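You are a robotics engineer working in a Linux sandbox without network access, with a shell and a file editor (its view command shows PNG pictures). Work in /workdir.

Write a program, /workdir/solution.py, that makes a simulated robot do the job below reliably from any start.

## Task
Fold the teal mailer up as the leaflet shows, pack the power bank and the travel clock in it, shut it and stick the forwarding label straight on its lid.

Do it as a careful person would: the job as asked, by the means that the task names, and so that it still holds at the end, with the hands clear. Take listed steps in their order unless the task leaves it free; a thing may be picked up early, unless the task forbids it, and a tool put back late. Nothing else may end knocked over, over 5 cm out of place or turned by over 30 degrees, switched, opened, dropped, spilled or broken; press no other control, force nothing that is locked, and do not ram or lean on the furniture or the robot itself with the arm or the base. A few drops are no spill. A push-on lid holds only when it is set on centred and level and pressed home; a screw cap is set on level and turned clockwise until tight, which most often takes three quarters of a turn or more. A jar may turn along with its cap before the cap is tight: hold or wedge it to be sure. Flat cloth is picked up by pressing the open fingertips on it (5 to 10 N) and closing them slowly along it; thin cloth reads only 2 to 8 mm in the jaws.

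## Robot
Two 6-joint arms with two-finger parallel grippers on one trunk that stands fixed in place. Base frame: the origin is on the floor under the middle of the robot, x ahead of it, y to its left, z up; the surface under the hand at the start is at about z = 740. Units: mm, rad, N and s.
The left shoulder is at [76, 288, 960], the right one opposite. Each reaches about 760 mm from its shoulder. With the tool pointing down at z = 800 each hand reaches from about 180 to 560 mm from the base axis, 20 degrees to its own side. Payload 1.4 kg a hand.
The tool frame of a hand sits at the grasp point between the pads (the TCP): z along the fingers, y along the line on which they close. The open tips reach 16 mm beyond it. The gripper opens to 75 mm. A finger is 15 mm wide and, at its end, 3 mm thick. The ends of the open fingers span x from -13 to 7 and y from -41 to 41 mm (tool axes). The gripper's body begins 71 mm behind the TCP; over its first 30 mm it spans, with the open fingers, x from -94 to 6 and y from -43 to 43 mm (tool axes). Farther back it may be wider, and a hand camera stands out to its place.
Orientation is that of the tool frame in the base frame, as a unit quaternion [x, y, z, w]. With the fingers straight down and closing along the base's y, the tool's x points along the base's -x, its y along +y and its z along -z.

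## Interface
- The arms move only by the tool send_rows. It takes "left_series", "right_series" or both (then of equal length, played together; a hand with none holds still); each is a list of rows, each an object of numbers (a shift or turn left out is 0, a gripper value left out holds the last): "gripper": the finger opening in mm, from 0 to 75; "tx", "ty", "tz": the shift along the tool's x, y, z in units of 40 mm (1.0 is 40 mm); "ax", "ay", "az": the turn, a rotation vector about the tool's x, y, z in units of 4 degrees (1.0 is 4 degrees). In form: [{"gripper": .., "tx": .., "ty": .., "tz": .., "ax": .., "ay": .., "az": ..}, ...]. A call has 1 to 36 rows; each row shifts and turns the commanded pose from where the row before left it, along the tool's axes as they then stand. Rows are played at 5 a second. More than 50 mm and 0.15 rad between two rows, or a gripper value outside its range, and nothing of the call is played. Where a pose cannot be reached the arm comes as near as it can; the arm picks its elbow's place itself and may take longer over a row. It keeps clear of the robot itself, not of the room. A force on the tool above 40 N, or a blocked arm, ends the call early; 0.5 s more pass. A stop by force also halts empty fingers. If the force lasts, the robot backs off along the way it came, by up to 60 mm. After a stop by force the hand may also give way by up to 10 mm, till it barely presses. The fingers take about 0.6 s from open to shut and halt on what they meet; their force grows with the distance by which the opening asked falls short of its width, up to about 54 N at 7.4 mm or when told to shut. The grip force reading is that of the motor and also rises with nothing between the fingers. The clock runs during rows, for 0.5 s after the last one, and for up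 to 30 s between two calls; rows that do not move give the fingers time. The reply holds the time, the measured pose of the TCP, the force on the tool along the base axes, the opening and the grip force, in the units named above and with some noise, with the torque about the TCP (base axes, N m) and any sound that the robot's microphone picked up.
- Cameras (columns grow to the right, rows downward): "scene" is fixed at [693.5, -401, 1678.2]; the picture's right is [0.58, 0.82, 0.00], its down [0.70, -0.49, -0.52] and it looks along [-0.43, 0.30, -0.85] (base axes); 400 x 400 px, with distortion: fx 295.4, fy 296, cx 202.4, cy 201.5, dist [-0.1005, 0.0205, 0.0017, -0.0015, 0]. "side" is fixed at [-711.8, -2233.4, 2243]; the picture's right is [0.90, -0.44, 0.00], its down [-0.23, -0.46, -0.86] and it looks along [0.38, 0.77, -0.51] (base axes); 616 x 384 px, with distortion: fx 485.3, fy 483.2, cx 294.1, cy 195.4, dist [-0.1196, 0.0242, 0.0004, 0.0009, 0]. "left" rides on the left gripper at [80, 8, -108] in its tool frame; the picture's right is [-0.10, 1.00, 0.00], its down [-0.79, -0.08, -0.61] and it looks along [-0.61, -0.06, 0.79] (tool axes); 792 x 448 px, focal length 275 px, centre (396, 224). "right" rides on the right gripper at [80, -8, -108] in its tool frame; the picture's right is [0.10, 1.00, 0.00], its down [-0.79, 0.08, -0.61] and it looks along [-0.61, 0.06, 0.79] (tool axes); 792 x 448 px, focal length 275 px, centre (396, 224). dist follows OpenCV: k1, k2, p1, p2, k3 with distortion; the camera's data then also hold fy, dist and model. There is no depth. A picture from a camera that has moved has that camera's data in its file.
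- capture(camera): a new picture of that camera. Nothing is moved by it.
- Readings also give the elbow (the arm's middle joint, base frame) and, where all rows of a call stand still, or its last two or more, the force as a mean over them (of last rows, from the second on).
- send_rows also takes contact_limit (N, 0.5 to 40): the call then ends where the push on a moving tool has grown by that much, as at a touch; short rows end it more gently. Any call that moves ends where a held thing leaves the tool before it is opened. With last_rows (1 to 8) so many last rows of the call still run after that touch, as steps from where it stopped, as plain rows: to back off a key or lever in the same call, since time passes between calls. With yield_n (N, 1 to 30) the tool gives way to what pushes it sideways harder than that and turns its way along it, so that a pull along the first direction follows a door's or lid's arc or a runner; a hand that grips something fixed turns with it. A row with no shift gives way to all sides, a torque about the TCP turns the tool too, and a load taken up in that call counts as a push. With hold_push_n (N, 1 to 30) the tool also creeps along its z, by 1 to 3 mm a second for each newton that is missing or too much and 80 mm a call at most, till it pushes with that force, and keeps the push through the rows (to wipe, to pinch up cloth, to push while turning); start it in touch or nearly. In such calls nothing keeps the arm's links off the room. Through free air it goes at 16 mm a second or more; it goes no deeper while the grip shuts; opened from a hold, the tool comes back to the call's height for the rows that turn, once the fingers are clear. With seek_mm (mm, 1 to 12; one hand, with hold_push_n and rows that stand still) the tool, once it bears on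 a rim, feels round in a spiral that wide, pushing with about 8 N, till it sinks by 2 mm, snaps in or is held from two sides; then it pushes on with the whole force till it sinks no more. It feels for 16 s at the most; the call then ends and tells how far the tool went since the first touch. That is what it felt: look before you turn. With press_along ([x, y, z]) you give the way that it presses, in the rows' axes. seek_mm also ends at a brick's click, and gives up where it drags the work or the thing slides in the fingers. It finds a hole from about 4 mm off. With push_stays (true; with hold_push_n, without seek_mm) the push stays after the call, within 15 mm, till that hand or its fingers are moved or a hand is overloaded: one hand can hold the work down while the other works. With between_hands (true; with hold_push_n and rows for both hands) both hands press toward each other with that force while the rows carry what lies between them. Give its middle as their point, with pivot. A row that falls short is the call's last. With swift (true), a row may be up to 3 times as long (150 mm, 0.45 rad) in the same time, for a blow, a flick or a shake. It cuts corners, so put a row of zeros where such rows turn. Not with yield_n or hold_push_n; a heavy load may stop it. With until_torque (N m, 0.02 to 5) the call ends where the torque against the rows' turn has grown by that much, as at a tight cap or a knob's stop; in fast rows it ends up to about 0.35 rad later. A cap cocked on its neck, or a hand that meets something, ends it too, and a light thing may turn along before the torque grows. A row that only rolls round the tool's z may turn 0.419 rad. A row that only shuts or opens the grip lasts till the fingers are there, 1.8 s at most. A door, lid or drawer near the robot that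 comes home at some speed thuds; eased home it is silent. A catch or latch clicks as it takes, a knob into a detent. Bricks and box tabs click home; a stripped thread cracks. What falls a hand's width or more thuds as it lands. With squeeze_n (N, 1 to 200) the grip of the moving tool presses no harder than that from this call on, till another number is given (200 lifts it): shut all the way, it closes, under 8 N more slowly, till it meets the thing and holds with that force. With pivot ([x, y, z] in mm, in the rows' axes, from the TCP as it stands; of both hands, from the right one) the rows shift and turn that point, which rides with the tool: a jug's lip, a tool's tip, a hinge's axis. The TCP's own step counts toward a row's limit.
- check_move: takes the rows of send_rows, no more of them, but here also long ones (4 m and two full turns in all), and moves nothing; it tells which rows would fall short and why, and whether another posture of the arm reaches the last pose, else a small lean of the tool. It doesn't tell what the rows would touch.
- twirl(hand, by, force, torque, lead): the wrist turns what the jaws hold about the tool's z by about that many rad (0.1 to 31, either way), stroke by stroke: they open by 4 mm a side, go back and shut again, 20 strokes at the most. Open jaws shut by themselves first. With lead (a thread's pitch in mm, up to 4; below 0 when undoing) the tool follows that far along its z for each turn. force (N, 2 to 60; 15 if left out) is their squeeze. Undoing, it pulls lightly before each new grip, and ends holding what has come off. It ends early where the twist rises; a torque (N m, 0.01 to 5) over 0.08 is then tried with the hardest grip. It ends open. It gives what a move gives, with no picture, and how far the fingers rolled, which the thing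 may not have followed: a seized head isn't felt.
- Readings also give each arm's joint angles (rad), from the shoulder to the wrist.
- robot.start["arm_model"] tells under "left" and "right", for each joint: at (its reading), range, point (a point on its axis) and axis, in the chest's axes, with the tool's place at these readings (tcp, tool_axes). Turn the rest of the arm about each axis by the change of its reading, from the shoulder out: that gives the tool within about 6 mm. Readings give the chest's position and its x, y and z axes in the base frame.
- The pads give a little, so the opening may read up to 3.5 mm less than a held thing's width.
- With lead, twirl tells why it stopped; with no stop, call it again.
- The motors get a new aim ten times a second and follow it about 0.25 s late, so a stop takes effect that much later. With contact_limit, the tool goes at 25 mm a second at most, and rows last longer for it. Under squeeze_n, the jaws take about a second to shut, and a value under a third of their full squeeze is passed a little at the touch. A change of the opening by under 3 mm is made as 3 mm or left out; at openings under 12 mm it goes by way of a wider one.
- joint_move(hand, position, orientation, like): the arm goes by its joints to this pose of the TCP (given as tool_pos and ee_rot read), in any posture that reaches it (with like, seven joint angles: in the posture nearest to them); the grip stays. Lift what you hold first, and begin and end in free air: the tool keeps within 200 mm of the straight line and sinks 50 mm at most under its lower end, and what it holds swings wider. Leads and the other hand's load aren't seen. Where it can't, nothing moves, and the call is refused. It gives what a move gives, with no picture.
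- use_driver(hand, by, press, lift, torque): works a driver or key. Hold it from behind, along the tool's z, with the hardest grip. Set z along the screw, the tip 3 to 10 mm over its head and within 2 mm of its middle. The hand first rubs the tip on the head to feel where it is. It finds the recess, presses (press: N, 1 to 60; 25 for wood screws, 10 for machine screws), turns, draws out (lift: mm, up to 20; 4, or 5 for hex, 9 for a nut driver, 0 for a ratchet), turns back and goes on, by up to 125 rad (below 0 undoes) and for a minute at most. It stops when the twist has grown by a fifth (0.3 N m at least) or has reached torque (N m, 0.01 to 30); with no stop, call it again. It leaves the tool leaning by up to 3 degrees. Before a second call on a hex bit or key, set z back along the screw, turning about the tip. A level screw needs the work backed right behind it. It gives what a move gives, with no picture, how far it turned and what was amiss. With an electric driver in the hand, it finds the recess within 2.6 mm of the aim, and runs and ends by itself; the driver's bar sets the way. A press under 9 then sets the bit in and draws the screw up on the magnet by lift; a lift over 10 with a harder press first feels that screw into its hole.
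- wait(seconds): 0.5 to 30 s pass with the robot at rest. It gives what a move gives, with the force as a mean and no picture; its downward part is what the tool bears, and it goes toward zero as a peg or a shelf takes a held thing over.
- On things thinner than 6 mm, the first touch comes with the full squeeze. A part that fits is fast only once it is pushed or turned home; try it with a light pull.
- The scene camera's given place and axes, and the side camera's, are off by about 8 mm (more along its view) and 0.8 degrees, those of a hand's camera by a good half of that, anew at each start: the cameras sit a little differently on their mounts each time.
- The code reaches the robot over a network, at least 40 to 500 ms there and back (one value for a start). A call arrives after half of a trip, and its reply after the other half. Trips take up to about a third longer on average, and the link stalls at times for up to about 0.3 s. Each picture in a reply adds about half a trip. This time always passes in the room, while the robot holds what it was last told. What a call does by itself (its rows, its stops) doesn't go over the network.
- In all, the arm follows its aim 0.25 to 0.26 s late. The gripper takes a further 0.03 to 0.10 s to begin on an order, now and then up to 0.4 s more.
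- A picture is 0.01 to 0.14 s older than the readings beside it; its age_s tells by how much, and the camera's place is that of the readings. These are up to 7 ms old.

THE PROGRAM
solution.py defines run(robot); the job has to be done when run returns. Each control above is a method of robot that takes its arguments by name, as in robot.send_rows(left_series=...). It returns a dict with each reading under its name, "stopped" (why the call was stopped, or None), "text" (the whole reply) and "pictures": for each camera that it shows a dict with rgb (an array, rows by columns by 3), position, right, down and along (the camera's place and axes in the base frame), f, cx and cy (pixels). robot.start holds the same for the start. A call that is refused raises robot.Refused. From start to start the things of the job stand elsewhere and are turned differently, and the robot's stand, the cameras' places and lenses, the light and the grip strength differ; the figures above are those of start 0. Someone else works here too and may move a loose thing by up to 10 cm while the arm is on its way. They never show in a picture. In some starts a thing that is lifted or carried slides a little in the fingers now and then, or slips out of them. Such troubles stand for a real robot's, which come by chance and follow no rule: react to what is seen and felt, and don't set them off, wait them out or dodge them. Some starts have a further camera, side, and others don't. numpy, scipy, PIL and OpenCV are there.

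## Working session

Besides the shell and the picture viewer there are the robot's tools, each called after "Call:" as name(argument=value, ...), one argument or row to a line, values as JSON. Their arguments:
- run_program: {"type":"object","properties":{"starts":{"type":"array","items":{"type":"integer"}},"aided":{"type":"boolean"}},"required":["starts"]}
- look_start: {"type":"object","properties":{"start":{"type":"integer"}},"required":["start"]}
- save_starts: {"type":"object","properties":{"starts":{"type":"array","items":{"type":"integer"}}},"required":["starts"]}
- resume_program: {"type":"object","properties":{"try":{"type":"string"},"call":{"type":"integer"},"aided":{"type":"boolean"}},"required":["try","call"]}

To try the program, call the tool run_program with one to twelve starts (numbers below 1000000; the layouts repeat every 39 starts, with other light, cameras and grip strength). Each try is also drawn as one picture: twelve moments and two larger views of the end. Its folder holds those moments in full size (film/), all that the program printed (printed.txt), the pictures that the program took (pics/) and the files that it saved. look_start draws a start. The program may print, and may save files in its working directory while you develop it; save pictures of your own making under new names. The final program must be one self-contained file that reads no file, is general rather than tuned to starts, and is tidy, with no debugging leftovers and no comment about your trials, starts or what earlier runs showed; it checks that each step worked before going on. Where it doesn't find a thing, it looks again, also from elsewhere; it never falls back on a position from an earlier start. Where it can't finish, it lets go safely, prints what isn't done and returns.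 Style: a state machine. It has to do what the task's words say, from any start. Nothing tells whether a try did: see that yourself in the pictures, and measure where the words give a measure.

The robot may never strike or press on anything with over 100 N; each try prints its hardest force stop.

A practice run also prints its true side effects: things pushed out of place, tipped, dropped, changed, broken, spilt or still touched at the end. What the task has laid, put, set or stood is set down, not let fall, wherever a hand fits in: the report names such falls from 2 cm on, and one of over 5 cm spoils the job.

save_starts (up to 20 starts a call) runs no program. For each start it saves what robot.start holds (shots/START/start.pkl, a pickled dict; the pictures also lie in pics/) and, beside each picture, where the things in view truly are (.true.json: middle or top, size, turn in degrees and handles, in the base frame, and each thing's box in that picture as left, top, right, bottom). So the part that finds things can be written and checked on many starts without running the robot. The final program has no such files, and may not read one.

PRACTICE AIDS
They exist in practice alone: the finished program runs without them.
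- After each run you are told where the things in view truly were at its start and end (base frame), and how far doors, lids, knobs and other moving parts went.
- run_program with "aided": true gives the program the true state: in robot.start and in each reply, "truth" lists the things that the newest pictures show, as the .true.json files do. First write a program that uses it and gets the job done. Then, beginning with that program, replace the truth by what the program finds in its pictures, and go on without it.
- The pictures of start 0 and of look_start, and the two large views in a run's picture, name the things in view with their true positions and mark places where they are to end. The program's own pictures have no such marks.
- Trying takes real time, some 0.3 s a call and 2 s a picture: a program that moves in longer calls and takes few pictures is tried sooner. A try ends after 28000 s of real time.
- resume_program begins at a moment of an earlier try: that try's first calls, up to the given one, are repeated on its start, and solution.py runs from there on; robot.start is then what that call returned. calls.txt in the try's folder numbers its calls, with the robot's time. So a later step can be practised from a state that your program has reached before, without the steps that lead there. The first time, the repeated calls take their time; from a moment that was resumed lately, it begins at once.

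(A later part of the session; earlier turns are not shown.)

```bash
cd /workdir; cat src/strokes.py exp.py
```

```text
# ---------------------------------------------------------------- strokes
#
# Most strokes are laid out in a crease's frame: x out along the unfolded panel, y along the crease, z the way
# it folds. The fingers close across the crease. 'side' is the end of the crease that the camera faces, 'lean'
# tilts the hand toward its camera, 'roll' tilts it the way the panel folds.

LENGTH = {'outer': WALL, 'front': FRONT_END - FLOOR_Y, 'front_ear': 50.6, 'back_ear': 50.6, 'wing': 53.0, 'inner': INNER_END - INNER_X, 'tuck': TUCK_END - TUCK_Y}


def side_panels(end):
    return [name + end for name in ('outer', 'top', 'inner', 'front_ear', 'back_ear')]


def across(side, lean, roll):
    return rot_y(-roll) @ pointing(-UP, vectors(0, side, 0)) @ rot_y(-lean)


def fingertip(lean, offset=0.0):
    """The tool point that touches first when the hand leans; offset picks a finger."""
    return vectors(np.clip(0.4 * lean, -4, 4), offset, 16)


def pinch_stroke(name, push=14, length=None, gap=6, inward=0.2):
    """One fingertip pins the card behind a crease, the other catches the flap's edge, and the hand rolls it up."""
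    length = length or LENGTH[name.rstrip('RL')]
    inside = WIDE - length - gap

    def build(shape, side, lean, roll, along):
        crease, start = BLANK.crease(name, shape), shape[BLANK.index[name]]
        touches = (name, BLANK.names[BLANK.parent[BLANK.index[name]]])

        def leg(rolls, heights, opening, angles, press=0.0, inward=0.0):
            point = fingertip(lean, -side * opening / 2)
            poses = crease @ placed(across(side, lean, rolls), vectors(-inside, along, heights), point)
            return Leg(poses, opening, BLANK.changed(shape, **{name: angles}), fingertip(lean, -side * 28), touches,
                       push * press, -UP - inward * crease[:3, 0])
        steps = np.array([0.5, 1, 1, 0.7, 0.4])
        return 0.05 * np.abs(lean - 10) + 0.25 * (55 - roll), {
            'near': leg(-2.4, np.array([55, 9]), WIDE, start),
            'press': leg(-2.4, np.array([5, 1, -2, -2, 0, 0, 0]), WIDE, start, np.array([0, 0, 0, 0, 0.3, 0.65, 1])),
            'shut': leg(-2.4, np.array([0]), length + inside, start, 1, inward),
            'roll': leg(roll * steps, 0, length + inside - 2, 45 * steps, 1, inward),
            'open': leg(0.4 * roll, np.array([0]), WIDE, 20, 0.7),
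            'leave': leg(roll * np.array([0.4, 0.2]), np.array([25, 60]), WIDE, 20)}
    return build


def hold_stroke(panels, at):
    """Both open fingertips press flat panels to the table."""
    def build(shape, x, y, facing, lean, opening=50.0):
        R = rot_z(facing) @ across(1, lean, 0)
        shape = BLANK.changed(shape, **dict.fromkeys(panels, 0.0))

        def leg(heights, press):
            poses = placed(R, vectors(at[0] + x, at[1] + y, heights), fingertip(lean))
            return Leg(poses, opening, shape, fingertip(lean), panels, press)
        return 0.04 * np.abs(lean - 10), {
            'near': leg(np.array([50, 12]), 0), 'press': leg(np.array([4, 0, 0, 0]), np.array([0, 4, 8, 10]))}
    return build


def held(name, lean, side, along, depth, angles):
    """The tool's frame, in a crease's frame, with a flap between its fingers."""
    reach = LENGTH[name.rstrip('RL')] - depth
    return placed(across(side, lean, angles - 90), vectors(reach * cos(angles), along, reach * sin(angles)), fingertip(lean))


def bite_legs(name, shape, side, lean, along, slope, aloft=False):
    """The fingers come down a slope, one under a raised flap and one over it, and shut. Also gives their depth."""
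    length, crease, start = LENGTH[name.rstrip('RL')], BLANK.crease(name, shape), shape[BLANK.index[name]]
    R, point = across(side, lean, slope - 90), fingertip(lean)
    depth = 22.0 if aloft else np.minimum(24, (length * sin(start) - 4.0) / sin(slope))
    opening = 54.0 if aloft else 36.0
    aside = opening / 2 - (27 if name == 'tuck' else 6 if aloft else np.clip((start - 10) / 4, 2, 16))
    u = length * cos(start) - depth * cos(slope) - aside * sin(slope)
    z = length * sin(start) - depth * sin(slope) + aside * cos(slope)
    way = np.array([60, 34])
    outside = (u + way * cos(slope), z + way * sin(slope)) if start > 30 or aloft else (u + 26, z + np.array([40, 0]))
    return depth, {
        'near': Leg(crease @ placed(R, vectors(outside[0], along, outside[1]), point), opening, shape),
        'in': Leg(crease @ placed(R, vectors(u, along, z), point), opening, shape, touches=(name,)),
        'shut': Leg(crease @ held(name, lean, side, along, depth, slope), 0.0, shape, touches=(name,))}


def wall_stroke(ear, end=156, rest=92, aloft=False, push=16):
    """A hand takes an ear by its faces, and by it folds the ear's wall right over and back upright."""
    wall = ear.split('_')[0]

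    def build(shape, side, lean, along, slope, middle, last):
        depth, legs = bite_legs(ear, shape, side, lean, along, slope, aloft)

        def leg(angles, opening=0.0, back=0.0, press=0.0):
            bends = middle + np.where(angles < 90, slope - middle, 1.1 * (middle - last)) * cos(angles)
            poses = BLANK.crease(ear, BLANK.changed(shape, **{wall: angles})) @ held(ear, lean, side, along, depth, bends)
            return Leg(poses @ frame(None, -np.reshape(back, (-1, 1)) * UP), opening,
                       BLANK.changed(shape, **{wall: angles, ear: bends}), touches=(ear,), press=press)
        legs.update(over=leg(np.linspace(14, end, 10), press=np.linspace(1, 4, 10)),
                    iron=leg(np.full(3, end), press=push * np.array([0.5, 0.8, 1])),
                    back=leg(np.linspace(end - 16, rest, 4), press=np.linspace(5, 1, 4)),
                    leave=leg(np.array([rest, rest]), 36.0, [15, 50]))
        return 0.08 * np.abs(slope - 35) + 0.05 * np.abs(last), legs
    return build


def flap_stroke(name, end=154, push=16):
    """A hand takes a raised flap by its faces, folds it right over and brings it back upright."""
    def build(shape, side, lean, along, slope):
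        depth, legs = bite_legs(name, shape, side, lean, along, slope)

        def leg(angles, opening=0.0, back=0.0, press=0.0):
            poses = BLANK.crease(name, shape) @ held(name, lean, side, along, depth, angles)
            return Leg(poses @ frame(None, -np.reshape(back, (-1, 1)) * UP), opening,
                       BLANK.changed(shape, **{name: angles}), touches=(name,), press=press)
        legs.update(over=leg(np.linspace(70, end, 6), press=np.linspace(1, 4, 6)),
                    iron=leg(np.full(3, end), press=push * np.array([0.5, 0.8, 1])),
                    back=leg(np.linspace(end - 16, 92, 4), press=np.linspace(5, 1, 4)),
                    leave=leg(np.array([90, 90]), 36.0, [15, 50]))
        return 0.08 * np.abs(slope - 35) + 0.05 * np.abs(lean), legs
    return build


def clamp_stroke(name, push=7.0):
    """A hand takes a standing panel, or a rolled side, by its faces."""
    rolled = name.startswith('outer')
    layers, touches = (3.4, side_panels(name[-1])) if rolled else (0.0, (name,))

    def build(shape, side, lean, along):
        grip = BLANK.crease(name, shape) @ frame(None, (-layers, 0, 0)) @ held(name, lean, side, along, 24, shape[BLANK.index[name]])

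        def leg(back, opening, press=0.0):
            return Leg(grip @ frame(None, -np.reshape(back, (-1, 1)) * UP), opening, shape, touches=touches, press=press)
        return 0.05 * np.abs(lean - 10), {
            'near': leg([70, 42], 30.0), 'in': leg([0], 30.0), 'press': leg([0], 0.0, push)}
    return build


def poke_stroke(name, radius, push, end=158, sink=0.0, rest=78):
    """The shut fingertips push a flap right over, and let it come back."""
    point = np.array([0, 0, 12.0])

    def build(shape, up, along, lean, twist, first, last):
        crease, start = BLANK.crease(name, shape), shape[BLANK.index[name]]

        def leg(angles, gap, press=0.0, back=0.0):
            slopes = first + (last - first) * np.clip(angles / 130, 0, 1)
            R = across(up, lean, slopes - 90) @ rot_z(twist)
            place = vectors(radius * cos(angles) + gap * sin(angles), along, radius * sin(angles) - gap * cos(angles))
            way = rotate(crease[:3, :3], vectors(-sin(angles), 0, cos(angles))) - sink * np.clip(angles / 45 - 1.5, 0, 1)[:, None] * UP
            poses = crease @ placed(R, place, point) @ frame(None, -np.reshape(back, (-1, 1)) * UP)
            return Leg(poses, 0.0, BLANK.changed(shape, **{name: angles}), point, (name,), press, way)
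        over, back = np.linspace(start, end, 9), np.linspace(end - 18, rest, 4)
        return 0.05 * np.abs(first + 35) + 0.04 * np.abs(last - 45) + 0.06 * np.abs(lean - 35), {
            'near': leg(np.array([start, start]), np.array([20, 14]), back=[45, 0]),
            'over': leg(over, 6, push * np.clip((over - start) / 25, 0, 1)),
            'back': leg(back, 6, push * (back - rest) / 70),
            'leave': leg(np.array([rest, rest]), 14, back=[5, 55])}
    return build


def roll_stroke(end, moment=160.0):
    """One fingertip rolls a side up and over; the other finger backs the outer wall, and the two shut on it."""
    panels = [name + end for name in ('outer', 'top', 'inner')]

    def build(shape, side, lean, along, first):
        crease = BLANK.crease(panels[0], shape)

        def leg(outer, top, inner, radius, slopes, load=0.0, drag=0.0, back=0.0, opening=None):
            outer, top, inner, radius, slopes = (np.asarray(v, float) for v in (outer, top, inner, radius, slopes))
            shapes, flap = BLANK.changed(shape, **dict(zip(panels, (outer, top, inner)))), outer + top + inner
            u = WALL * cos(outer) + 7 * cos(outer + top) + radius * cos(flap) + 3 * sin(flap)
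            z = WALL * sin(outer) + 7 * sin(outer + top) + radius * sin(flap) - 3 * cos(flap)
            if opening is None:
                opening = np.where(flap > 140, (6 - u) / sin(slopes), np.clip(z - 25, 4, 50))
            point = fingertip(lean, -side * opening / 2)
            poses = crease @ placed(across(side, lean, slopes - 90), vectors(u, along, z), point)
            lever = np.where(top > 25, radius + 7 * (inner < 20), np.hypot(u, z))
            way = vectors(-sin(flap) * (flap < 180), 0, cos(flap)) + drag * vectors(cos(flap), 0, sin(flap))
            return Leg(poses @ frame(None, -np.reshape(back, (-1, 1)) * UP), opening, shapes, fingertip(lean), panels,
                       load * moment / lever, rotate(crease[:3, :3], way))
        rise = np.array([12, 24, 38, 52, 66, 80, 90, 90])
        return 0.06 * np.abs(lean - 20) + 0.2 * np.abs(first - 35), {
            'near': leg([5, 5], 0, 0, 44, first, back=[70, 30]),
            'up': leg(rise, [0, 0, 2, 4, 6, 7, 8, 30], [0, 0, 2, 4, 6, 6, 6, 8], [44, 44, 44, 42, 40, 38, 36, 34],
                      first + (58 - first) * np.clip(rise / 45 - 1, 0, 1), load=1),
            'over': leg(90, [50, 70, 88, 90], [10, 12, 16, 32], 33, [58, 62, 68, 74], load=1),
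            'down': leg(90, 90, [48, 62, 74], [36, 40, 44], [82, 90, 90], load=1, drag=1),
            'shut': leg(90, 90, [88], 48, 90),
            'leave': leg([90, 90], 90, 88, 48, 90, back=[0, 75], opening=30.0)}
    return build


def ear_clamp(ear, push=7.0, upright=88.0):
    """A hand takes a folded ear from above, and by it holds the ear's wall upright."""
    wall = ear.split('_')[0]
    up = 1 if ear in ('back_earR', 'front_earL') else -1

    def build(shape, lean, depth):
        def leg(shape, back, opening, press=0.0):
            grip = held(ear, lean - 90, -up, up * (FLOOR_Y + 27), depth, shape[BLANK.index[ear]])
            poses = BLANK.crease(ear, shape) @ grip @ frame(None, -np.reshape(back, (-1, 1)) * UP)
            return Leg(poses, opening, shape, touches=('front_ear' + ear[-1], 'back_ear' + ear[-1]), press=press)
        return 0.05 * np.abs(lean - 25), {
            'near': leg(shape, [85, 50], 36.0), 'in': leg(shape, [0], 36.0),
            'press': leg(BLANK.changed(shape, **{wall: upright, ear: 90.0}), [0], 0.0, push)}
    return build


def nudge_stroke(end, radius=125.0, upright=95.0):
    """The shut fingertips push the back wall upright, from behind a wing."""
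    point, s = np.array([0, 0, 12.0]), 1 if end == 'R' else -1

    def build(shape, lean, slope, twist):
        crease, start = BLANK.crease('back', shape), shape[BLANK.index['back']]

        def leg(angles, gap, back=0.0):
            angles = np.asarray(angles, float)
            place = vectors(radius * cos(angles) + gap * sin(angles), -s * 108, radius * sin(angles) - gap * cos(angles))
            poses = crease @ placed(across(-s, lean, slope - 90) @ rot_z(twist), place, point)
            return Leg(poses @ frame(None, -np.reshape(back, (-1, 1)) * UP), 0.0, BLANK.changed(shape, back=angles),
                       point, ('wing' + end,))
        return 0.05 * np.abs(slope - 50), {
            'near': leg([start, start], 20, [50, 0]), 'push': leg(np.linspace(start, upright, 4), 6),
            'leave': leg([84, 84], 20, [0, 50])}
    return build


def seat_stroke(end, push=20.0):
    """The fingertips press across a rolled side's ridge, so that its tabs go home."""
    def build(shape, facing, tilt, along):
        R = rot_x(tilt) @ rot_z(facing) @ across(1, 0, 0)

        def leg(heights, press=0.0):
            poses = placed(R, vectors(SIGN[end] * (FLOOR_X - 5), along, heights), TIP_END)
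            return Leg(poses, 0.0, shape, TIP_END, side_panels(end), press)
        return 0.05 * np.abs(tilt) + 0.05 * np.abs(along), {
            'near': leg(np.array([115, 74])), 'press': leg(np.array([63, 63, 63, 63]), push * np.array([0, 0.3, 0.7, 1]))}
    return build


def thing_stroke(pose, half, slack=20.0):
    """A hand takes a flat thing across its width, or sets it down; the pose is that of its underside."""
    def build(shape, facing, lean, tilt, skew, along):
        R = rot_z(skew) @ rot_y(tilt) @ across(facing, lean, 0)
        opening = np.minimum(2 * half[0] + slack + 0.8 * np.abs(skew), WIDE)
        grip = pose @ placed(R, vectors(0, along - 4 * facing * sin(lean), 3 + (half[0] + 6) * np.abs(sin(tilt))), fingertip(lean))

        def leg(heights, opening):
            return Leg(frame(None, np.reshape(heights, (-1, 1)) * UP) @ grip, opening, shape, fingertip(lean))
        return 0.05 * np.abs(lean - 25) + 0.6 * np.abs(tilt) + 0.3 * np.abs(skew) + 0.1 * np.abs(along), {
            'near': leg([85, 30], opening), 'in': leg([0], opening)}
    return build


def tuck_stroke(end=105.0):
    """A hand takes the tuck flap by its faces and folds it forward while the lid leans back."""
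    def build(shape, side, lean, along, slope, back):
        depth, legs = bite_legs('tuck', shape, side, lean, along, slope, aloft=True)

        def leg(lids, tucks, opening=0.0, away=0.0, press=0.0):
            both = BLANK.changed(shape, lid=lids, tuck=tucks)
            poses = BLANK.crease('tuck', both) @ held('tuck', lean, side, along, depth, tucks)
            return Leg(poses @ frame(None, -np.reshape(away, (-1, 1)) * UP), opening, both, touches=('tuck',), press=press)
        t = np.linspace(0.25, 1, 4)
        legs.update(over=leg(-back * t, slope + (end - slope) * t, press=5),
                    back=leg(-back * (1 - t), end * (1 - 0.45 * t), press=4 * (1 - t)),
                    leave=leg(0 * back, np.full(2, 0.55 * end), 36.0, [15, 50]))
        return 0.05 * np.abs(lean) + 0.2 * back, legs
    return build


def curl_stroke(name, radius, push, rest=90):
    """One fingertip rolls a flap over; the other gets behind the panel that bears it, and the two shut on both."""
    touches = (name, 'lid', 'tuck')

    def build(shape, side, lean, along, first, last):
        crease, start = BLANK.crease(name, shape), shape[BLANK.index[name]]

        def leg(angles, gap, press=0.0, back=0.0):
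            angles = np.asarray(angles, float)
            slopes = first + (last - first) * np.clip(angles / 130, 0, 1)
            u, z = radius * cos(angles) + gap * sin(angles), radius * sin(angles) - gap * cos(angles)
            opening = np.interp(angles, [95, 140, 180], [radius + 22, radius * sin(140) + 6, 0]) + 4 * (angles > 165)
            poses = crease @ placed(across(side, lean, slopes - 90), vectors(u, along, z), fingertip(lean, -side * opening / 2))
            way = rotate(crease[:3, :3], vectors(-sin(angles), 0, cos(angles) * (angles < 90)))
            return Leg(poses @ frame(None, -np.reshape(back, (-1, 1)) * UP), opening, BLANK.changed(shape, **{name: angles}),
                       fingertip(lean), touches, press, way)
        over, back = np.linspace(start, 145, 8), np.linspace(150, rest, 4)
        return 0.05 * np.abs(first + 20) + 0.2 * np.abs(last) + 0.04 * np.abs(np.abs(lean) - 30), {
            'near': leg([start, start], np.array([20, 14]), back=[45, 0]),
            'over': leg(over, 3, push * np.clip((over - start) / 25, 0, 1)),
            'shut': leg([160, 172], 2),
            'back': leg(back, 3, push * (back - rest) / 70),
            'leave': leg([rest, rest], 14, back=[5, 55])}
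    return build


def close_stroke(bend=113.0, radius=42.0):
    """One finger bends the tuck in and the other lowers the lid, till the tuck is behind the front wall; then it presses."""
    def build(shape, side, lean, along):
        def leg(lids, tucks, pitches, opening, place, finger, press=0.0, back=0.0):
            lids, tucks = np.broadcast_arrays(np.asarray(lids, float), np.asarray(tucks, float))
            both, opening = BLANK.changed(shape, lid=lids, tuck=tucks), np.asarray(opening, float)
            R = across(side, lean, -90 - np.asarray(pitches))
            poses = BLANK.crease('tuck', both) @ placed(R, vectors(place[0], along, place[1]), fingertip(lean, finger * side * opening / 2))
            return Leg(poses @ frame(None, -np.reshape(back, (-1, 1)) * UP), opening, both, fingertip(lean), ('lid', 'tuck'), press)

        def on_tuck(lids, tucks, gap=CARD / 2, **rest):
            tucks = np.asarray(tucks, float)
            place = radius * cos(tucks) + gap * sin(tucks), radius * sin(tucks) - gap * cos(tucks)
            opening = 2 * radius * cos(np.maximum(tucks, 95) / 2) + CARD * sin(bend / 2)
            return leg(lids, tucks, np.interp(tucks, [45, 100], [0, 90 - bend / 2]), opening, place, -1, **rest)

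        def on_lid(lids, pitches, opening, **rest):
            return leg(lids, 90.0, pitches, opening, (-radius, -CARD / 2), 1, **rest)
        lid, tuck = shape[BLANK.index['lid']], shape[BLANK.index['tuck']]
        return 0.05 * np.abs(lean) + 0.05 * np.abs(along), {
            'near': on_tuck(lid, [tuck, tuck], np.array([14, 10]), back=[50, 0]),
            'over': on_tuck(lid + np.linspace(0, 12, 5), np.linspace(tuck, 95, 5), press=np.array([0, 4, 4.5, 4.5, 4.5])),
            'shut': on_tuck(lid + 14, [(95 + bend) / 2, bend], press=4),
            'swing': on_tuck(np.linspace(lid + 14, 50, 4)[1:], np.full(3, bend), press=np.array([4, 3.5, 3])),
            'lower': on_tuck([58, 66, 72], np.full(3, bend), press=2.5),
            'press': on_lid([72, 76, 84, 92, 92], [45, 60, 62, 64, 64], [64, 72, 72, 72, 72], press=np.array([2, 3, 4, 5, 8])),
            'leave': on_lid([90, 90], 64, 72, back=[12, 70])}
    return build
def pokes(ear):
    al = 1 if ear in ('back_earR', 'front_earL') else -1
    return [Family(poke_stroke(ear, 40, 2.2, 156), up=(1, -1), along=[al * 90], lean=(20, 32, 45, 58), twist=range(0, 360, 30), first=(-35, -20, -5), last=(15, 30, 45))]
CL = [Family(clamp_stroke('front'), side=(1, -1), lean=(-15, 0, 15, 30), along=(-40, -20, 0, 20, 40))]

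def low(ear, end=152):
    al = 1 if ear in ('back_earR', 'front_earL') else -1
    return [Family(poke_stroke(ear, 40, 2.2, end, .5), up=[al], along=[al * 76, al * 82], lean=(35, 45, 55), twist=range(0, 360, 30), first=(-20, -5, 10), last=(15, 30))]

def fixed(st): return [Family(st.family.build, **{k: list(v) for k, v in st.values.items()})]

def roll(L, end, hold, nudge=True):
    s = 1 if end == 'R' else -1; name = 'outer' + end
    sh = L.belief.shape.copy(); L.belief.expect('back', 88, 1)
    w, h = L.pair([Family(roll_stroke(end), side=(1, -1), lean=(10, 20, 30), along=(-15, 0, 15), first=[35])], hold)
    L.belief.expect('back', sh[2], 1); L.clamp(h); L.shift(press=5); L.upright(89, 5)
    if nudge: L.nudge(L.choose(Family(nudge_stroke(end, upright=104), lean=(20, 35, 50, 60), slope=(50, 65, 80, 90), twist=range(0, 360, 30)), hands=[w.hand]))
    L.tilt(s, 8)
    near = w.legs['near']; L.travel(w.hand, L.belief.box() @ near.poses[0], 4); L.leg(w, 'near', part=slice(1, 2), rest=1)
    L.rig.move(w.hand, L.belief.box() @ near.poses[1] @ frame(None, (0, 0, 30)), step=6, rest=2)
    L.shift(press=7); L.leg(w, 'up', part=slice(0, 5), step=8); L.probe('up', w, name); L.look(w.hand, 3, 1); L.extra['roll'] = w.values; L.save('up' + end)
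    L.leg(w, 'up', part=slice(5, 8), step=8); L.probe('up', w, name)
    offset = L.follow(w, 'over', name); L.save('over' + end)
    for i in range(3): L.leg(w, 'down', part=slice(i, i + 1), step=5, rest=1); L.probe('down', w, name)
    L.leg(w, 'shut', step=4, rest=2, squeeze_n=20); L.probe('shut', w, name)
    L.rig.grip(w.hand, 0, squeeze_n=30, rest=5); L.probe('shut', w, name)
    T = L.arms[w.hand].tool; L.rig.grip(w.hand, 20, rest=1); L.rig.move(w.hand, frame(None, 16 * UP) @ T, rest=1); L.rig.grip(w.hand, 0, squeeze_n=7, rest=6); L.probe('light', w, name)
    L.rig.move(w.hand, [T] * 2, forces=-10 * UP, step=3, rest=2); L.probe('slid', w, name); L.rig.move(w.hand, [T] * 2, rest=1)
    L.rig.grip(w.hand, 30, squeeze_n=200); L.probe('open', w, name); L.leg(w, 'leave'); L.look(w.hand, 2, .5); L.state('rolled'); L.home(w.hand)
    L.unclamp(); L.home(h.hand); L.sync(h.hand); L.state('free'); L.save('rolled' + end)

def WP(e): return [Family(poke_stroke('wing'+e,40,3.5,160),up=[SIGN[e]],along=[SIGN[e]*172],lean=(20,35,50,65),twist=range(0,360,30),first=(-35,-20,-5),last=(15,30,45,70))]
def SC(*ends): return [Family(clamp_stroke('outer'+e),side=(1,-1),lean=(15,30,45),along=(-25,0,25)) for e in ends]
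TK=[Family(tuck_stroke(85),side=(1,-1),lean=(-30,-15,0,15,30),along=(-25,0,25),slope=[3],back=(5,10,15))]
CS=[Family(close_stroke(),side=(1,-1),lean=(-30,-15,0,15,30),along=(-25,0,25))]

def spot(L, name):
    t = L.robot.truth[name]; return inverse(L.belief.box()) @ frame(rot_z(t['yaw']), (t['centre'][0] - 2, t['centre'][1] + 1, 740))

def lift(L, name, half, h, families):
    for _ in range(5):
        t = L.robot.truth[name]; take = None
        for k, values in enumerate(families):
            try: take = L.choose(Family(thing_stroke(spot(L, name), half), **values), hands=[h]); break
            except Setback: pass
        near = take.legs['near']; L.travel(h, L.belief.box() @ near.poses[0], near.openings[0])
        L.leg(take, 'near', part=slice(1, 2), rest=1); L.rig.settle(h, L.belief.box() @ near.poses[1], near.point); L.robot.capture(camera=h)
        if np.linalg.norm(np.array(L.robot.truth[name]['centre']) - t['centre']) < 3: break
    L.leg(take, 'in', step=8, rest=2); L.rig.settle(h, L.belief.box() @ take.legs['in'].poses[0], near.point)
    L.say('gripped', L.rig.grip(h, 0, squeeze_n=25, rest=6)); L.robot.capture(camera=h)
    L.leg(take, 'near', part=slice(None, None, -1), openings=0, rest=1); L.robot.capture(camera=h); L.say(L.arms[h].width, L.robot.now.get(name))
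    return take, k

def lower(L, name, put):
    h = put.hand; near = put.legs['near']; L.travel(h, frame(None, 25 * UP) @ L.belief.box() @ near.poses[0], 0); L.look(h, 2, .5)
    L.leg(put, 'near', openings=0, rest=1); L.rig.settle(h, L.belief.box() @ near.poses[1], near.point); L.probe('over', put, 'outerR')
    L.leg(put, 'in', openings=0, step=5, rest=2); L.probe('down', put, 'outerR'); L.say(L.robot.now.get(name))
    L.rig.grip(h, near.openings[0], squeeze_n=200); L.leg(put, 'near', part=slice(None, None, -1), rest=1); L.robot.capture(camera=h); L.say(L.robot.now.get(name))

def pack(L, name, x):
    t = L.robot.truth[name]; half = np.array(t['size']) / 2; del L.planner.blocks[name]
    put = L.choose(Family(thing_stroke(frame(None, (x, 4, 1.4)), half, 8), facing=(1, -1), lean=(30, 35), tilt=[-np.sign(x) * 10], skew=[0], along=[0]), hands=['right']); h = put.hand
    direct = dict(facing=(1, -1), lean=put.values['lean'], tilt=(0, 5, -5), skew=(0, 10, -10), along=[0])
    wide = dict(facing=(1, -1), lean=(25, 35, 45), tilt=(0, 5, -5, 10, -10), skew=(0, 10, -10, 18, -18), along=[0, 15, -15])
    take, k = lift(L, name, half, h, [direct, wide])
    if k:
        same = {n: list(v) for n, v in take.values.items()}
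        park = L.choose(*[Family(thing_stroke(inverse(L.belief.box()) @ frame(rot_z(yaw), (480, -380, 740)), half), **same) for yaw in range(0, 360, 30) if abs(wrap(2 * (yaw - 90))) < 70], hands=[h])
        lower(L, name, park); lift(L, name, half, h, [direct])
    lower(L, name, put)

def CW(e): return [Family(curl_stroke('wing'+e,33,4),side=(1,-1),lean=(-50,-35,-20,0,20,35,50),along=[SIGN[e]*176],first=(-35,-20,0),last=(0,12))]
def wing(L, e):
    name = 'wing' + e
    w, h = L.pair(CW(e), SC('R', 'L') + CL); L.clamp(h); L.shift(press=6)
    near = w.legs['near']; L.travel(w.hand, L.belief.box() @ near.poses[0], near.openings[0]); L.look(w.hand, 2, .5); w.reshape(L.belief.shape); near = w.legs['near']
    L.leg(w, 'near', part=slice(1, 2), rest=1); L.rig.settle(w.hand, L.belief.box() @ near.poses[1], near.point)
    L.leg(w, 'over', part=slice(0, 6), step=8); L.probe('over', w, name); L.leg(w, 'over', part=slice(6, 8), step=8, rest=1); L.probe('over', w, name)
    L.leg(w, 'shut', step=5, rest=3, squeeze_n=15); L.probe('shut', w, name)
    L.leg(w, 'back', step=6, squeeze_n=200); L.probe('back', w, name); L.leg(w, 'leave'); L.belief.expect(name, 88, 3); L.look(w.hand, 2, .5); L.state('curled')
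    L.home(w.hand); L.unclamp(); L.home(h.hand); L.state('free'); L.save(name)

def tuck(L):
    w = L.choose(*TK); L.bite(w, 'tuck')
    L.leg(w, 'over', step=8, rest=2); L.probe('over', w, 'tuck'); L.state(cams=['scene']); L.leg(w, 'back', step=8, rest=2); L.probe('back', w, 'tuck')
    L.rig.grip(w.hand, 36); L.leg(w, 'leave'); L.belief.expect('tuck', 60, 3); L.sync(w.hand); L.state('tucked'); L.home(w.hand); L.state('free'); L.save('tuck')

def close(L):
    w = L.choose(*CS); near = w.legs['near']; L.travel(w.hand, L.belief.box() @ near.poses[0], near.openings[0]); L.look(w.hand, 2, .5); w.reshape(L.belief.shape); near = w.legs['near']
    L.leg(w, 'near', part=slice(1, 2), rest=1); L.rig.settle(w.hand, L.belief.box() @ near.poses[1], near.point)
    L.extra['cam'] = 'scene'
    for name, parts in (('over', (0, 3, 5)), ('shut', (0, 2)), ('swing', (0, 3)), ('lower', (0, 1, 2, 3)), ('press', (0, 2, 4, 5))):
        for i, j in zip(parts, parts[1:]):
            L.leg(w, name, part=slice(i, j), step=6, rest=1); L.probe(name, w, 'lid')
        L.robot.capture(camera=w.hand)
        if name in ('swing', 'lower'): L.save(name)
    L.leg(w, 'leave', step=6); L.probe('left', w, 'lid'); L.robot.capture(camera=w.hand); L.robot.wait(seconds=10); L.home(w.hand); L.state('end', cams=['scene']); L.save('closed')

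def trial(robot):
    L = Lab(robot, '/workdir/runs/077_start34/ck_wingL.pkl')
    L.home(L.carry(400, 0, -55)); tuck(L); close(L)
```

```bash
cd /workdir; cat runs/081_start34/dev.txt | cut -c1-220; cat runs/080_start34/dev.txt | cut -c1-220; cat pics.py last.sh brief.sh build.sh dry.py; cat tmp/lay.py tmp/lidmap.py
```

```text
694 carry left {'side': array([-1.]), 'lean': array([15.]), 'along': array([-40.])} 13.75
696 look left 210 304 0.35 [427.6  -3.2 741.4   0.    0.  -71.4] true [430.0, -3.0, 741.0] -72.0
703 clamped tip [-35.5 -52.   38.3] w 2.6 F [0.5 0.5 0.4] | [434.0, -2.0, 742.0] -71.0 1 b=90 f=91 feR=90 iL=95 iR=87 oL=90 oR=90 tL=84 tR=93 wingL=91
708 shifted tip [-34.6 -49.7  37.9] w 2.6 F [ 2.9 -2.2 -0.1] | [409.0, 2.0, 742.0] -54.0 0 b=90 f=91 feR=90 iL=95 iR=87 oL=90 oR=90 tL=84 tR=93 wingL=91
713 look left 192 289 0.31 [406.7   2.5 741.4  -0.   -0.  -54.2] true [409.0, 2.0, 741.0] -54.0
714 chose left {'side': 1, 'lean': 30, 'along': 0, 'slope': 3, 'back': 10} margin 17 0.1s
716 look left 169 197 0.51 [406.    4.  741.4  -0.   -0.  -55.2] true [409.0, 2.0, 741.0] -54.0
720 in tip [34.  -2.1 -0.8] r 34 a -1 w 54.1 F [ 1.7 -5.8 -2.3] | [409.0, 2.0, 741.0] -54.0 0 b=90 f=91 iL=95 iR=87 oR=90 tL=84 tR=93 wingL=91 wingR=92
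722 shut tip [34.2 -2.5  1.6] r 34 a 3 w 2.1 F [ 2.9 -5.7 -3.6] | [409.0, 3.0, 741.0] -55.0 0 b=90 f=91 iL=95 iR=87 oR=90 tL=84 tR=93 wingL=91 wingR=92
724 over tip [ 6.2 -3.  17.6] r 19 a 71 w 1.9 F [7.7 0.2 1.1] | [408.0, 2.0, 748.0] -56.0 7 b=89 f=91 iL=95 iR=87 oL=90 tL=84 tR=93 tuck=81 wingL=91 wingR=92
725  | [408.0, 2.0, 748.0] -56.0 7 b=89 f=91 iL=95 iR=87 oL=90 tL=84 tR=93 tuck=81 wingL=91 wingR=92
727 back tip [22.6 -5.6 27. ] r 35 a 50 w 1.9 F [-0.  -1.1  0. ] | [413.0, 1.0, 742.0] -56.0 0 b=90 beR=90 f=91 iL=95 iR=87 tL=84 tR=93 tuck=46 wingL=91 wingR=92
731 look left 146 252 0.3 [410.7   1.6 741.4  -0.   -0.  -55.8] true [413.0, 1.0, 741.0] -56.0
731 tucked | [413.0, 1.0, 741.0] -56.0 0 b=90 f=91 feL=90 iL=95 oL=90 tL=84 tR=93 tuck=43 wingL=91 wingR=92
732 free | [413.0, 1.0, 741.0] -56.0 0 f=91 feL=90 feR=90 iL=95 oL=90 oR=90 tL=84 tR=93 tuck=43 wingL=91
732 checkpoint tuck
732 chose left {'side': 1, 'lean': 30, 'along': 0} margin 12 0.1s
734 look left 154 158 0.46 [411.3   2.1 741.4  -0.    0.  -57. ] true [413.0, 1.0, 741.0] -56.0
740 over tip [105.3   4.   29.2] r 109 a 15 w 59.0 F [4.2 2.5 1.4] | [413.0, 1.0, 741.0] -56.0 0 b=91 f=91 iL=95 iR=87 lid=13 oR=90 tL=84 tR=92 tuck=70 wingL=91 wingR=92
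742 over tip [80.9  3.7 50.3] r 95 a 32 w 59.2 F [6.1 0.5 0.5] | [413.0, 1.0, 741.0] -56.0 0 b=91 f=91 iL=95 iR=87 lid=26 oR=90 tL=84 tR=92 tuck=78 wingL=91 wingR=92
745 shut tip [71.   3.2 54.7] r 90 a 38 w 48.8 F [ 7.1 -0.4  2.3] | [415.0, 2.0, 741.0] -55.0 0 b=91 f=91 iL=95 iR=87 lid=29 oR=90 tL=84 tR=92 tuck=93 wingL=91 wingR=92
748 swing tip [25.3  3.3 84.4] r 88 a 73 w 48.6 F [ 2.7 -2.4  0.6] | [426.0, 9.0, 741.0] -57.0 0 b=91 f=91 feR=90 iL=95 iR=87 lid=67 tL=84 tR=92 tuck=73 wingL=91 wingR=92
749 checkpoint swing
751 lower tip [19.5  3.2 89.1] r 91 a 78 w 48.6 F [3.7 0.2 0.1] | [426.0, 9.0, 741.0] -57.0 0 f=91 feL=90 feR=90 iL=95 lid=72 oL=90 tL=84 tR=92 tuck=68 wingL=91 wingR=92
753 lower tip [ 4.1  3.8 91.8] r 92 a 87 w 48.6 F [ 3.2 -0.3  0.8] | [428.0, 10.0, 741.0] -57.0 0 f=91 feL=90 feR=90 iL=95 lid=79 oL=90 tL=84 tR=92 tuck=66 wingL=91 wingR=92
755 lower tip [-4.5  4.  92.3] r 92 a 93 w 48.6 F [3.1 0.7 0.3] | [429.0, 10.0, 741.0] -57.0 0 f=91 feL=90 feR=90 iL=95 lid=84 oL=90 tL=84 tR=92 tuck=65 wingL=91 wingR=92
756 checkpoint lower
758 press tip [-1.8  4.3 98.2] r 98 a 91 w 69.8 F [-1.9  0.4 -0.4] | [429.0, 11.0, 741.0] -57.0 0 f=91 feL=90 feR=90 iL=95 lid=83 oL=90 tL=84 tR=92 tuck=52 wingL=91 wingR=92
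760 press tip [-14.3   3.1  96.8] r 98 a 98 w 69.8 F [11.4  1.9  1.5] | [429.0, 11.0, 741.0] -57.0 0 f=91 feL=90 feR=90 iL=95 lid=86 oL=90 tL=84 tR=92 tuck=52 wingL=91 wingR=92
762 press tip [-15.2   3.3  96.4] r 98 a 99 w 69.9 F [13.1  7.5  2.3] | [429.0, 11.0, 741.0] -57.0 0 f=91 feL=90 feR=90 iL=95 lid=86 oL=90 tL=84 tR=92 tuck=52 wingL=91 wingR=92
765 left tip [ 39.1  31.2 125.8] r 132 a 73 w 69.6 F [-1.4 -5.5 -0.2] | [428.0, 10.0, 741.0] -57.0 0 f=91 feR=90 iL=95 iR=87 lid=57 oL=90 tL=84 tR=92 tuck=52 wingL=91 wingR=92
769 end | [429.0, 10.0, 741.0] -57.0 0 f=91 feR=90 iL=95 lid=53 oL=90 oR=90 tL=84 tR=92 tuck=52 wingL=91 wingR=92
769 checkpoint closed
728 chose right {'side': -1, 'lean': 30, 'along': 0, 'pitch': 30} margin 25 0.0s
730 look right 173 175 0.43 [ 440.   -36.4  741.4   -0.    -0.  -146.6] true [444.0, -37.0, 741.0] -146.0
736 over tip [109.3  -4.4  21.8] r 111 a 11 w 54.1 F [ 6.1 -0.5 -0.5] | [444.0, -37.0, 741.0] -146.0 0 b=91 f=90 iL=95 iR=87 lid=9 oR=90 tL=84 tR=92 tuck=82 wingL=91 wingR=92
738 over tip [90.  -4.3 31.5] r 95 a 19 w 37.9 F [ 6.9 -0.3  1.2] | [444.0, -37.0, 741.0] -146.0 0 b=91 f=90 iL=95 iR=87 lid=13 oR=90 tL=84 tR=92 tuck=113 wingL=91 wingR=92
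740 over tip [81.1 -3.1 21.7] r 84 a 15 w 24.5 F [ 6.8 -1.6  1.1] | [444.0, -37.0, 741.0] -146.0 0 b=91 f=90 iL=95 iR=87 lid=7 oR=90 tL=84 tR=92 tuck=139 wingL=91 wingR=92
743 shut tip [76.4 -1.7 11.6] r 77 a 9 w 11.7 F [ 6.4 -0.7  0.3] | [444.0, -37.0, 741.0] -146.0 0 b=91 f=90 iL=95 iR=87 oR=90 tL=84 tR=92 tuck=164 wingL=91 wingR=92
746 swing tip [53.7 -0.6 56.1] r 78 a 46 w 11.8 F [ 4.1 -5.4 -1.6] | [445.0, -37.0, 741.0] -146.0 0 b=91 f=90 iL=95 iR=87 lid=41 oR=90 tL=84 tR=92 tuck=164 wingL=91 wingR=92
747 checkpoint swing
749 lower tip [44.6 -0.7 73.7] r 86 a 59 w 34.7 F [ 1.7  4.1 -0.5] | [444.0, -37.0, 741.0] -146.0 0 b=91 f=90 feR=90 iR=87 lid=46 oR=90 tL=84 tR=92 tuck=127 wingL=91 wingR=92
751 lower tip [33.2 -0.6 78.7] r 85 a 67 w 34.7 F [ 1.9 -3.6 -4.1] | [444.0, -37.0, 741.0] -147.0 0 b=91 f=90 feR=90 iR=87 lid=56 oR=90 tL=84 tR=92 tuck=126 wingL=91 wingR=92
753 lower tip [20.9 -1.5 84.4] r 87 a 76 w 34.7 F [ 3.1 -3.9 -2.9] | [443.0, -37.0, 741.0] -146.0 0 f=90 feL=90 feR=90 iR=87 lid=66 oR=90 tL=84 tR=92 tuck=125 wingL=91 wingR=92
754 checkpoint lower
756 press tip [ 11.3  -2.3 100. ] r 101 a 84 w 61.8 F [1.4 6.  1.6] | [443.0, -37.0, 741.0] -146.0 0 f=90 feR=90 iL=95 iR=87 lid=74 oR=90 tL=84 tR=92 tuck=102 wingL=91 wingR=92
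758 press tip [-16.8  -5.5 106.2] r 108 a 99 w 61.9 F [ 6.3 -5.5 -3.2] | [438.0, -35.0, 741.0] -146.0 0 f=89 feR=90 iL=95 iR=87 lid=92 oR=90 tL=84 tR=92 tuck=97 wingL=91 wingR=92
760 press tip [-16.9  -5.3 105.4] r 107 a 99 w 62.1 F [ 5.4 -0.8 -0.6] | [438.0, -35.0, 741.0] -146.0 0 f=89 feR=90 iL=95 iR=87 lid=92 oR=90 tL=84 tR=92 tuck=97 wingL=91 wingR=92
763 left tip [ 35.7 -37.3 134.7] r 139 a 75 w 61.8 F [-1.9  3.7  1.9] | [437.0, -35.0, 741.0] -146.0 0 b=91 f=89 feR=90 iR=87 lid=72 oR=90 tL=84 tR=92 tuck=103 wingL=91 wingR=92
767 end | [437.0, -35.0, 741.0] -146.0 0 b=91 f=89 feR=90 iR=87 lid=72 oR=90 tR=92 tuck=103 wingL=91 wingR=92
767 checkpoint closed
import sys,glob,cv2
sys.path.insert(0,'/workdir/tmp')
from mont import mont
import argparse
a=argparse.ArgumentParser();a.add_argument('-d',default='');a.add_argument('-c',default='');a.add_argument('-n',type=int,default=6);a.add_argument('-s',type=float,default=0.8);a.add_argument('-k',type=int,default=2);a.add_argument('-f',default='');a.add_argument('--crop',default='');a.add_argument('--film',action='store_true')
a=a.parse_args()
d=sorted(glob.glob('/workdir/runs/'+a.d+'*'))[-1]
fs=sorted(glob.glob(d+('/film/*.png' if a.film else '/pics/*'+a.c+'*.png')),key=lambda f:(len(f.split('/')[-1].split('_')[0]),f))
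if a.f: fs=[f for f in fs if f.split('/')[-1].split('_')[0].lstrip('0') in a.f.split(',')]
else: fs=fs[-a.n:]
ims=[cv2.imread(f) for f in fs]
if a.crop: x0,y0,x1,y1=map(int,a.crop.split(','));ims=[i[y0:y1,x0:x1] for i in ims]
cv2.imwrite('/workdir/tmp/a.png',mont(ims,a.k,a.s,[f.split('/')[-1][:-4] for f in fs]));print(d,[f.split('/')[-1] for f in fs])
#!/bin/bash
cd /workdir/runs; d=$(ls -d [0-9]* | tail -1); echo $d; cat $d/dev.txt | cut -c1-${1:-260} | tail -${2:-80}
#!/bin/bash
/workdir/last.sh 240 ${1:-60} | sed 's/ i[LR]=[0-9]*//g; s/ o[LR]=[0-9]*//g; s/ t[LR]=[0-9]*//g; s/ [fb]e[LR]=[0-9]*//g'; date
#!/bin/bash
# usage: build.sh [extra parts in src/]; PARTS + dev + extras + exp.py
cd /workdir; for p in $(cat PARTS) dev "$@"; do cat src/$p.py; done > solution.py; cat exp.py >> solution.py
"""Kinematic dry run of solution.py: catches crashes and unreachable poses."""
import sys,os,pickle,runpy,numpy as np
os.makedirs('/workdir/tmp/dry',exist_ok=True);os.chdir('/workdir/tmp/dry')
S=runpy.run_path('/workdir/solution.py');G=S['run'].__globals__
Rotation=G['Rotation'];N=sys.argv[1] if len(sys.argv)>1 else '3'
class Fake:
    class Refused(Exception):pass
    def __init__(s):
        s.start=pickle.load(open(f'/workdir/shots/{N}/start.pkl','rb'));s.arms=None
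        import json
        s.start['truth']=json.load(open(f'/workdir/shots/{N}/pics/000_scene.true.json'))['things'];s.pics=s.start['pictures']
    def link(s):
        if s.arms is None:
            import gc
            rig=[o for o in gc.get_objects() if type(o).__name__=='Rig'][0]
            s.rig=rig;s.arms=rig.arms;s.q={h:a.q.copy() for h,a in s.arms.items()};s.w={h:a.width for h,a in s.arms.items()};s.clock=0
    def reply(s):
        r=dict(s.start);r['pictures']={};r['stopped']=None;r['text']='';r['clock']=s.clock;r['truth']=[]
        for h,a in s.arms.items():
            T=a.chain.forward(s.q[h])[0];r[h+'_tool_pos']=T[:3,3];r[h+'_ee_rot']=Rotation.from_matrix(T[:3,:3]).as_quat()
            r[h+'_joint angles']=np.insert(s.q[h],2,0);r[h+'_grip_width']=s.w[h]
        return r
    def send_rows(s,**kw):
        s.link()
        for h,a in s.arms.items():
            rows=kw.get(h+'_series')
            if not rows:continue
            assert len(rows)<=36
            for r in rows:
                assert 40*np.linalg.norm([r.get(k,0) for k in('tx','ty','tz')])<=50 and np.radians(4*np.linalg.norm([r.get(k,0) for k in('ax','ay','az')]))<=.15
                if 'gripper' in r: s.w[h]=max(r['gripper'],2)
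            s.q[h]=a.q_command-np.clip(a.q_command-s.q[h],-a.FRICTION,a.FRICTION);n=len(rows)
        s.clock+=.7+.2*n
        return s.reply()
    def wait(s,seconds): s.link();s.clock+=seconds;return s.reply()
    def check_move(s,**kw): return {'text':''}
    def capture(s,camera):
        s.link();p=dict(s.pics[camera]);p['rgb']=np.zeros_like(p['rgb'])
        if camera in s.arms:
            a=s.arms[camera];C=a.chain.forward(s.q[camera])[0]@a.model.mount
            p.update(position=C[:3,3],right=C[:3,0],down=C[:3,1],along=C[:3,2])
        return {'pictures':{camera:p},'truth':[],'text':''}
f=Fake()
try: S['run'](f);print('dry done, clock',round(getattr(f,'clock',0)))
finally: os.system('grep -e chose -e pair -e Error -e Setback -e line dev.txt')
from lib import *
import time
st=pickle.load(open('/workdir/shots/3/start.pkl','rb'));A={h:Arm(h,st) for h in HANDS}
B=Belief({h:A[h].model for h in HANDS});P=Planner(A,B)
FLAT=np.zeros(BLANK.count)
def box(x,y,yaw): return frame(rot_z(yaw),(x,y,TABLE_Z+CARD/2))
def show(s): return s.hand[0]+' '+' '.join(f'{k}={v[0]:.0f}' for k,v in s.values.items())+f' m={s.margin:.0f} s={s.score:.0f}'
def nm(i): return 'tip' if i%18<7 and i<36 else 'fin' if i<36 else 'palm' if i<48 else 'cyl' if i<53 else 'cam' if i<60 else 'wrist' if i<65 else 'arm'
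def explain(s,bx):
    arm=A[s.hand]
    for n,leg in s.legs.items():
        q,spare=arm.model.solve(bx@leg.poses,exact=False);balls=Bulk.centres(arm.model.links(q),leg.openings)
        card=BLANK.gaps(bx@BLANK.frames(leg.shape),balls)-Bulk.RADII+Bulk.AT_WORK;card[:,leg.touches,:Bulk.FINGERS]=np.inf
        room=P.room_gaps(balls)+Bulk.AT_WORK;i=np.unravel_index(card.argmin(),card.shape);j=np.unravel_index(room.argmin(),room.shape)
        print(f'  {n}: spare {spare.min():.0f}@{spare.argmin()} q{np.degrees(q[spare.argmin()]).round()} card {card.min():.0f}@{i[0]} {BLANK.names[i[1]]} {nm(i[2])} room {room.min():.0f}@{j[0]} {nm(j[1])} body {P.body_gap(balls).min():.0f}')
def best(fam,bx,shape,hands=HANDS,limit=300):
    out=[]
    cost,poses=fam.poses(shape)
    for h in hands:
        spare=A[h].model.solve(bx@poses,exact=False)[1].min(1);bound=np.minimum(spare,14)-cost
        for r in np.argsort(-bound)[:limit]:
            if out and max(o.score for o in out)>=bound[r]: break
            s=Stroke(fam,r,h,shape);P.rate(s,bx);out.append(s)
    return max(out,key=lambda s:s.score)
from lay import *
TRAY=BLANK.changed(FLAT,**{n:90. for n in BLANK.names if n not in('floor','lid','tuck','wingR','wingL')})
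T1=BLANK.changed(TRAY,wingR=91.,wingL=91.)
T2=BLANK.changed(T1,tuck=62.,lid=-8.)
T3=BLANK.changed(T2,lid=35.)
def WP(e): return [Family(poke_stroke('wing'+e,40,3.5,160),up=[SIGN[e]],along=[SIGN[e]*172],lean=(20,35,50,65),twist=range(0,360,30),first=(-35,-20,-5),last=(15,30,45,70))]
def SC(*ends): return [Family(clamp_stroke('outer'+e),side=(1,-1),lean=(15,30,45),along=(-25,0,25)) for e in ends]
FC=[Family(clamp_stroke('front'),side=(1,-1),lean=(-15,0,15,30),along=(-40,-20,20,40))]
TK=[Family(tuck_stroke(),side=(1,-1),lean=(-30,-15,0,15,30),along=(-25,0,25),slope=(20,35),back=(15,30,45))]
if __name__=='__main__':
  yaws=range(-180,180,15)
  for name,f in (('wingR',lambda bx:P.pair(WP('R'),SC('L')+FC,bx,TRAY)),('tuck',lambda bx:P.pair(TK,SC('R','L'),bx,T1)),('cap',lambda bx:(lambda r:(r[0],None,r[0].score) if r else (None,None,-np.inf))(P.strokes(CAP,bx,T3)))):
    print(name,' '.join(f'{y:4d}' for y in yaws))
    for x in (300,360,420,480):
      print(f'{x:5d}',' '.join((lambda r:'   .' if r[0] is None else f'{r[0].hand[0]}{r[2]:3.0f}')(f(box(x,0,y))) for y in yaws),flush=True)
```

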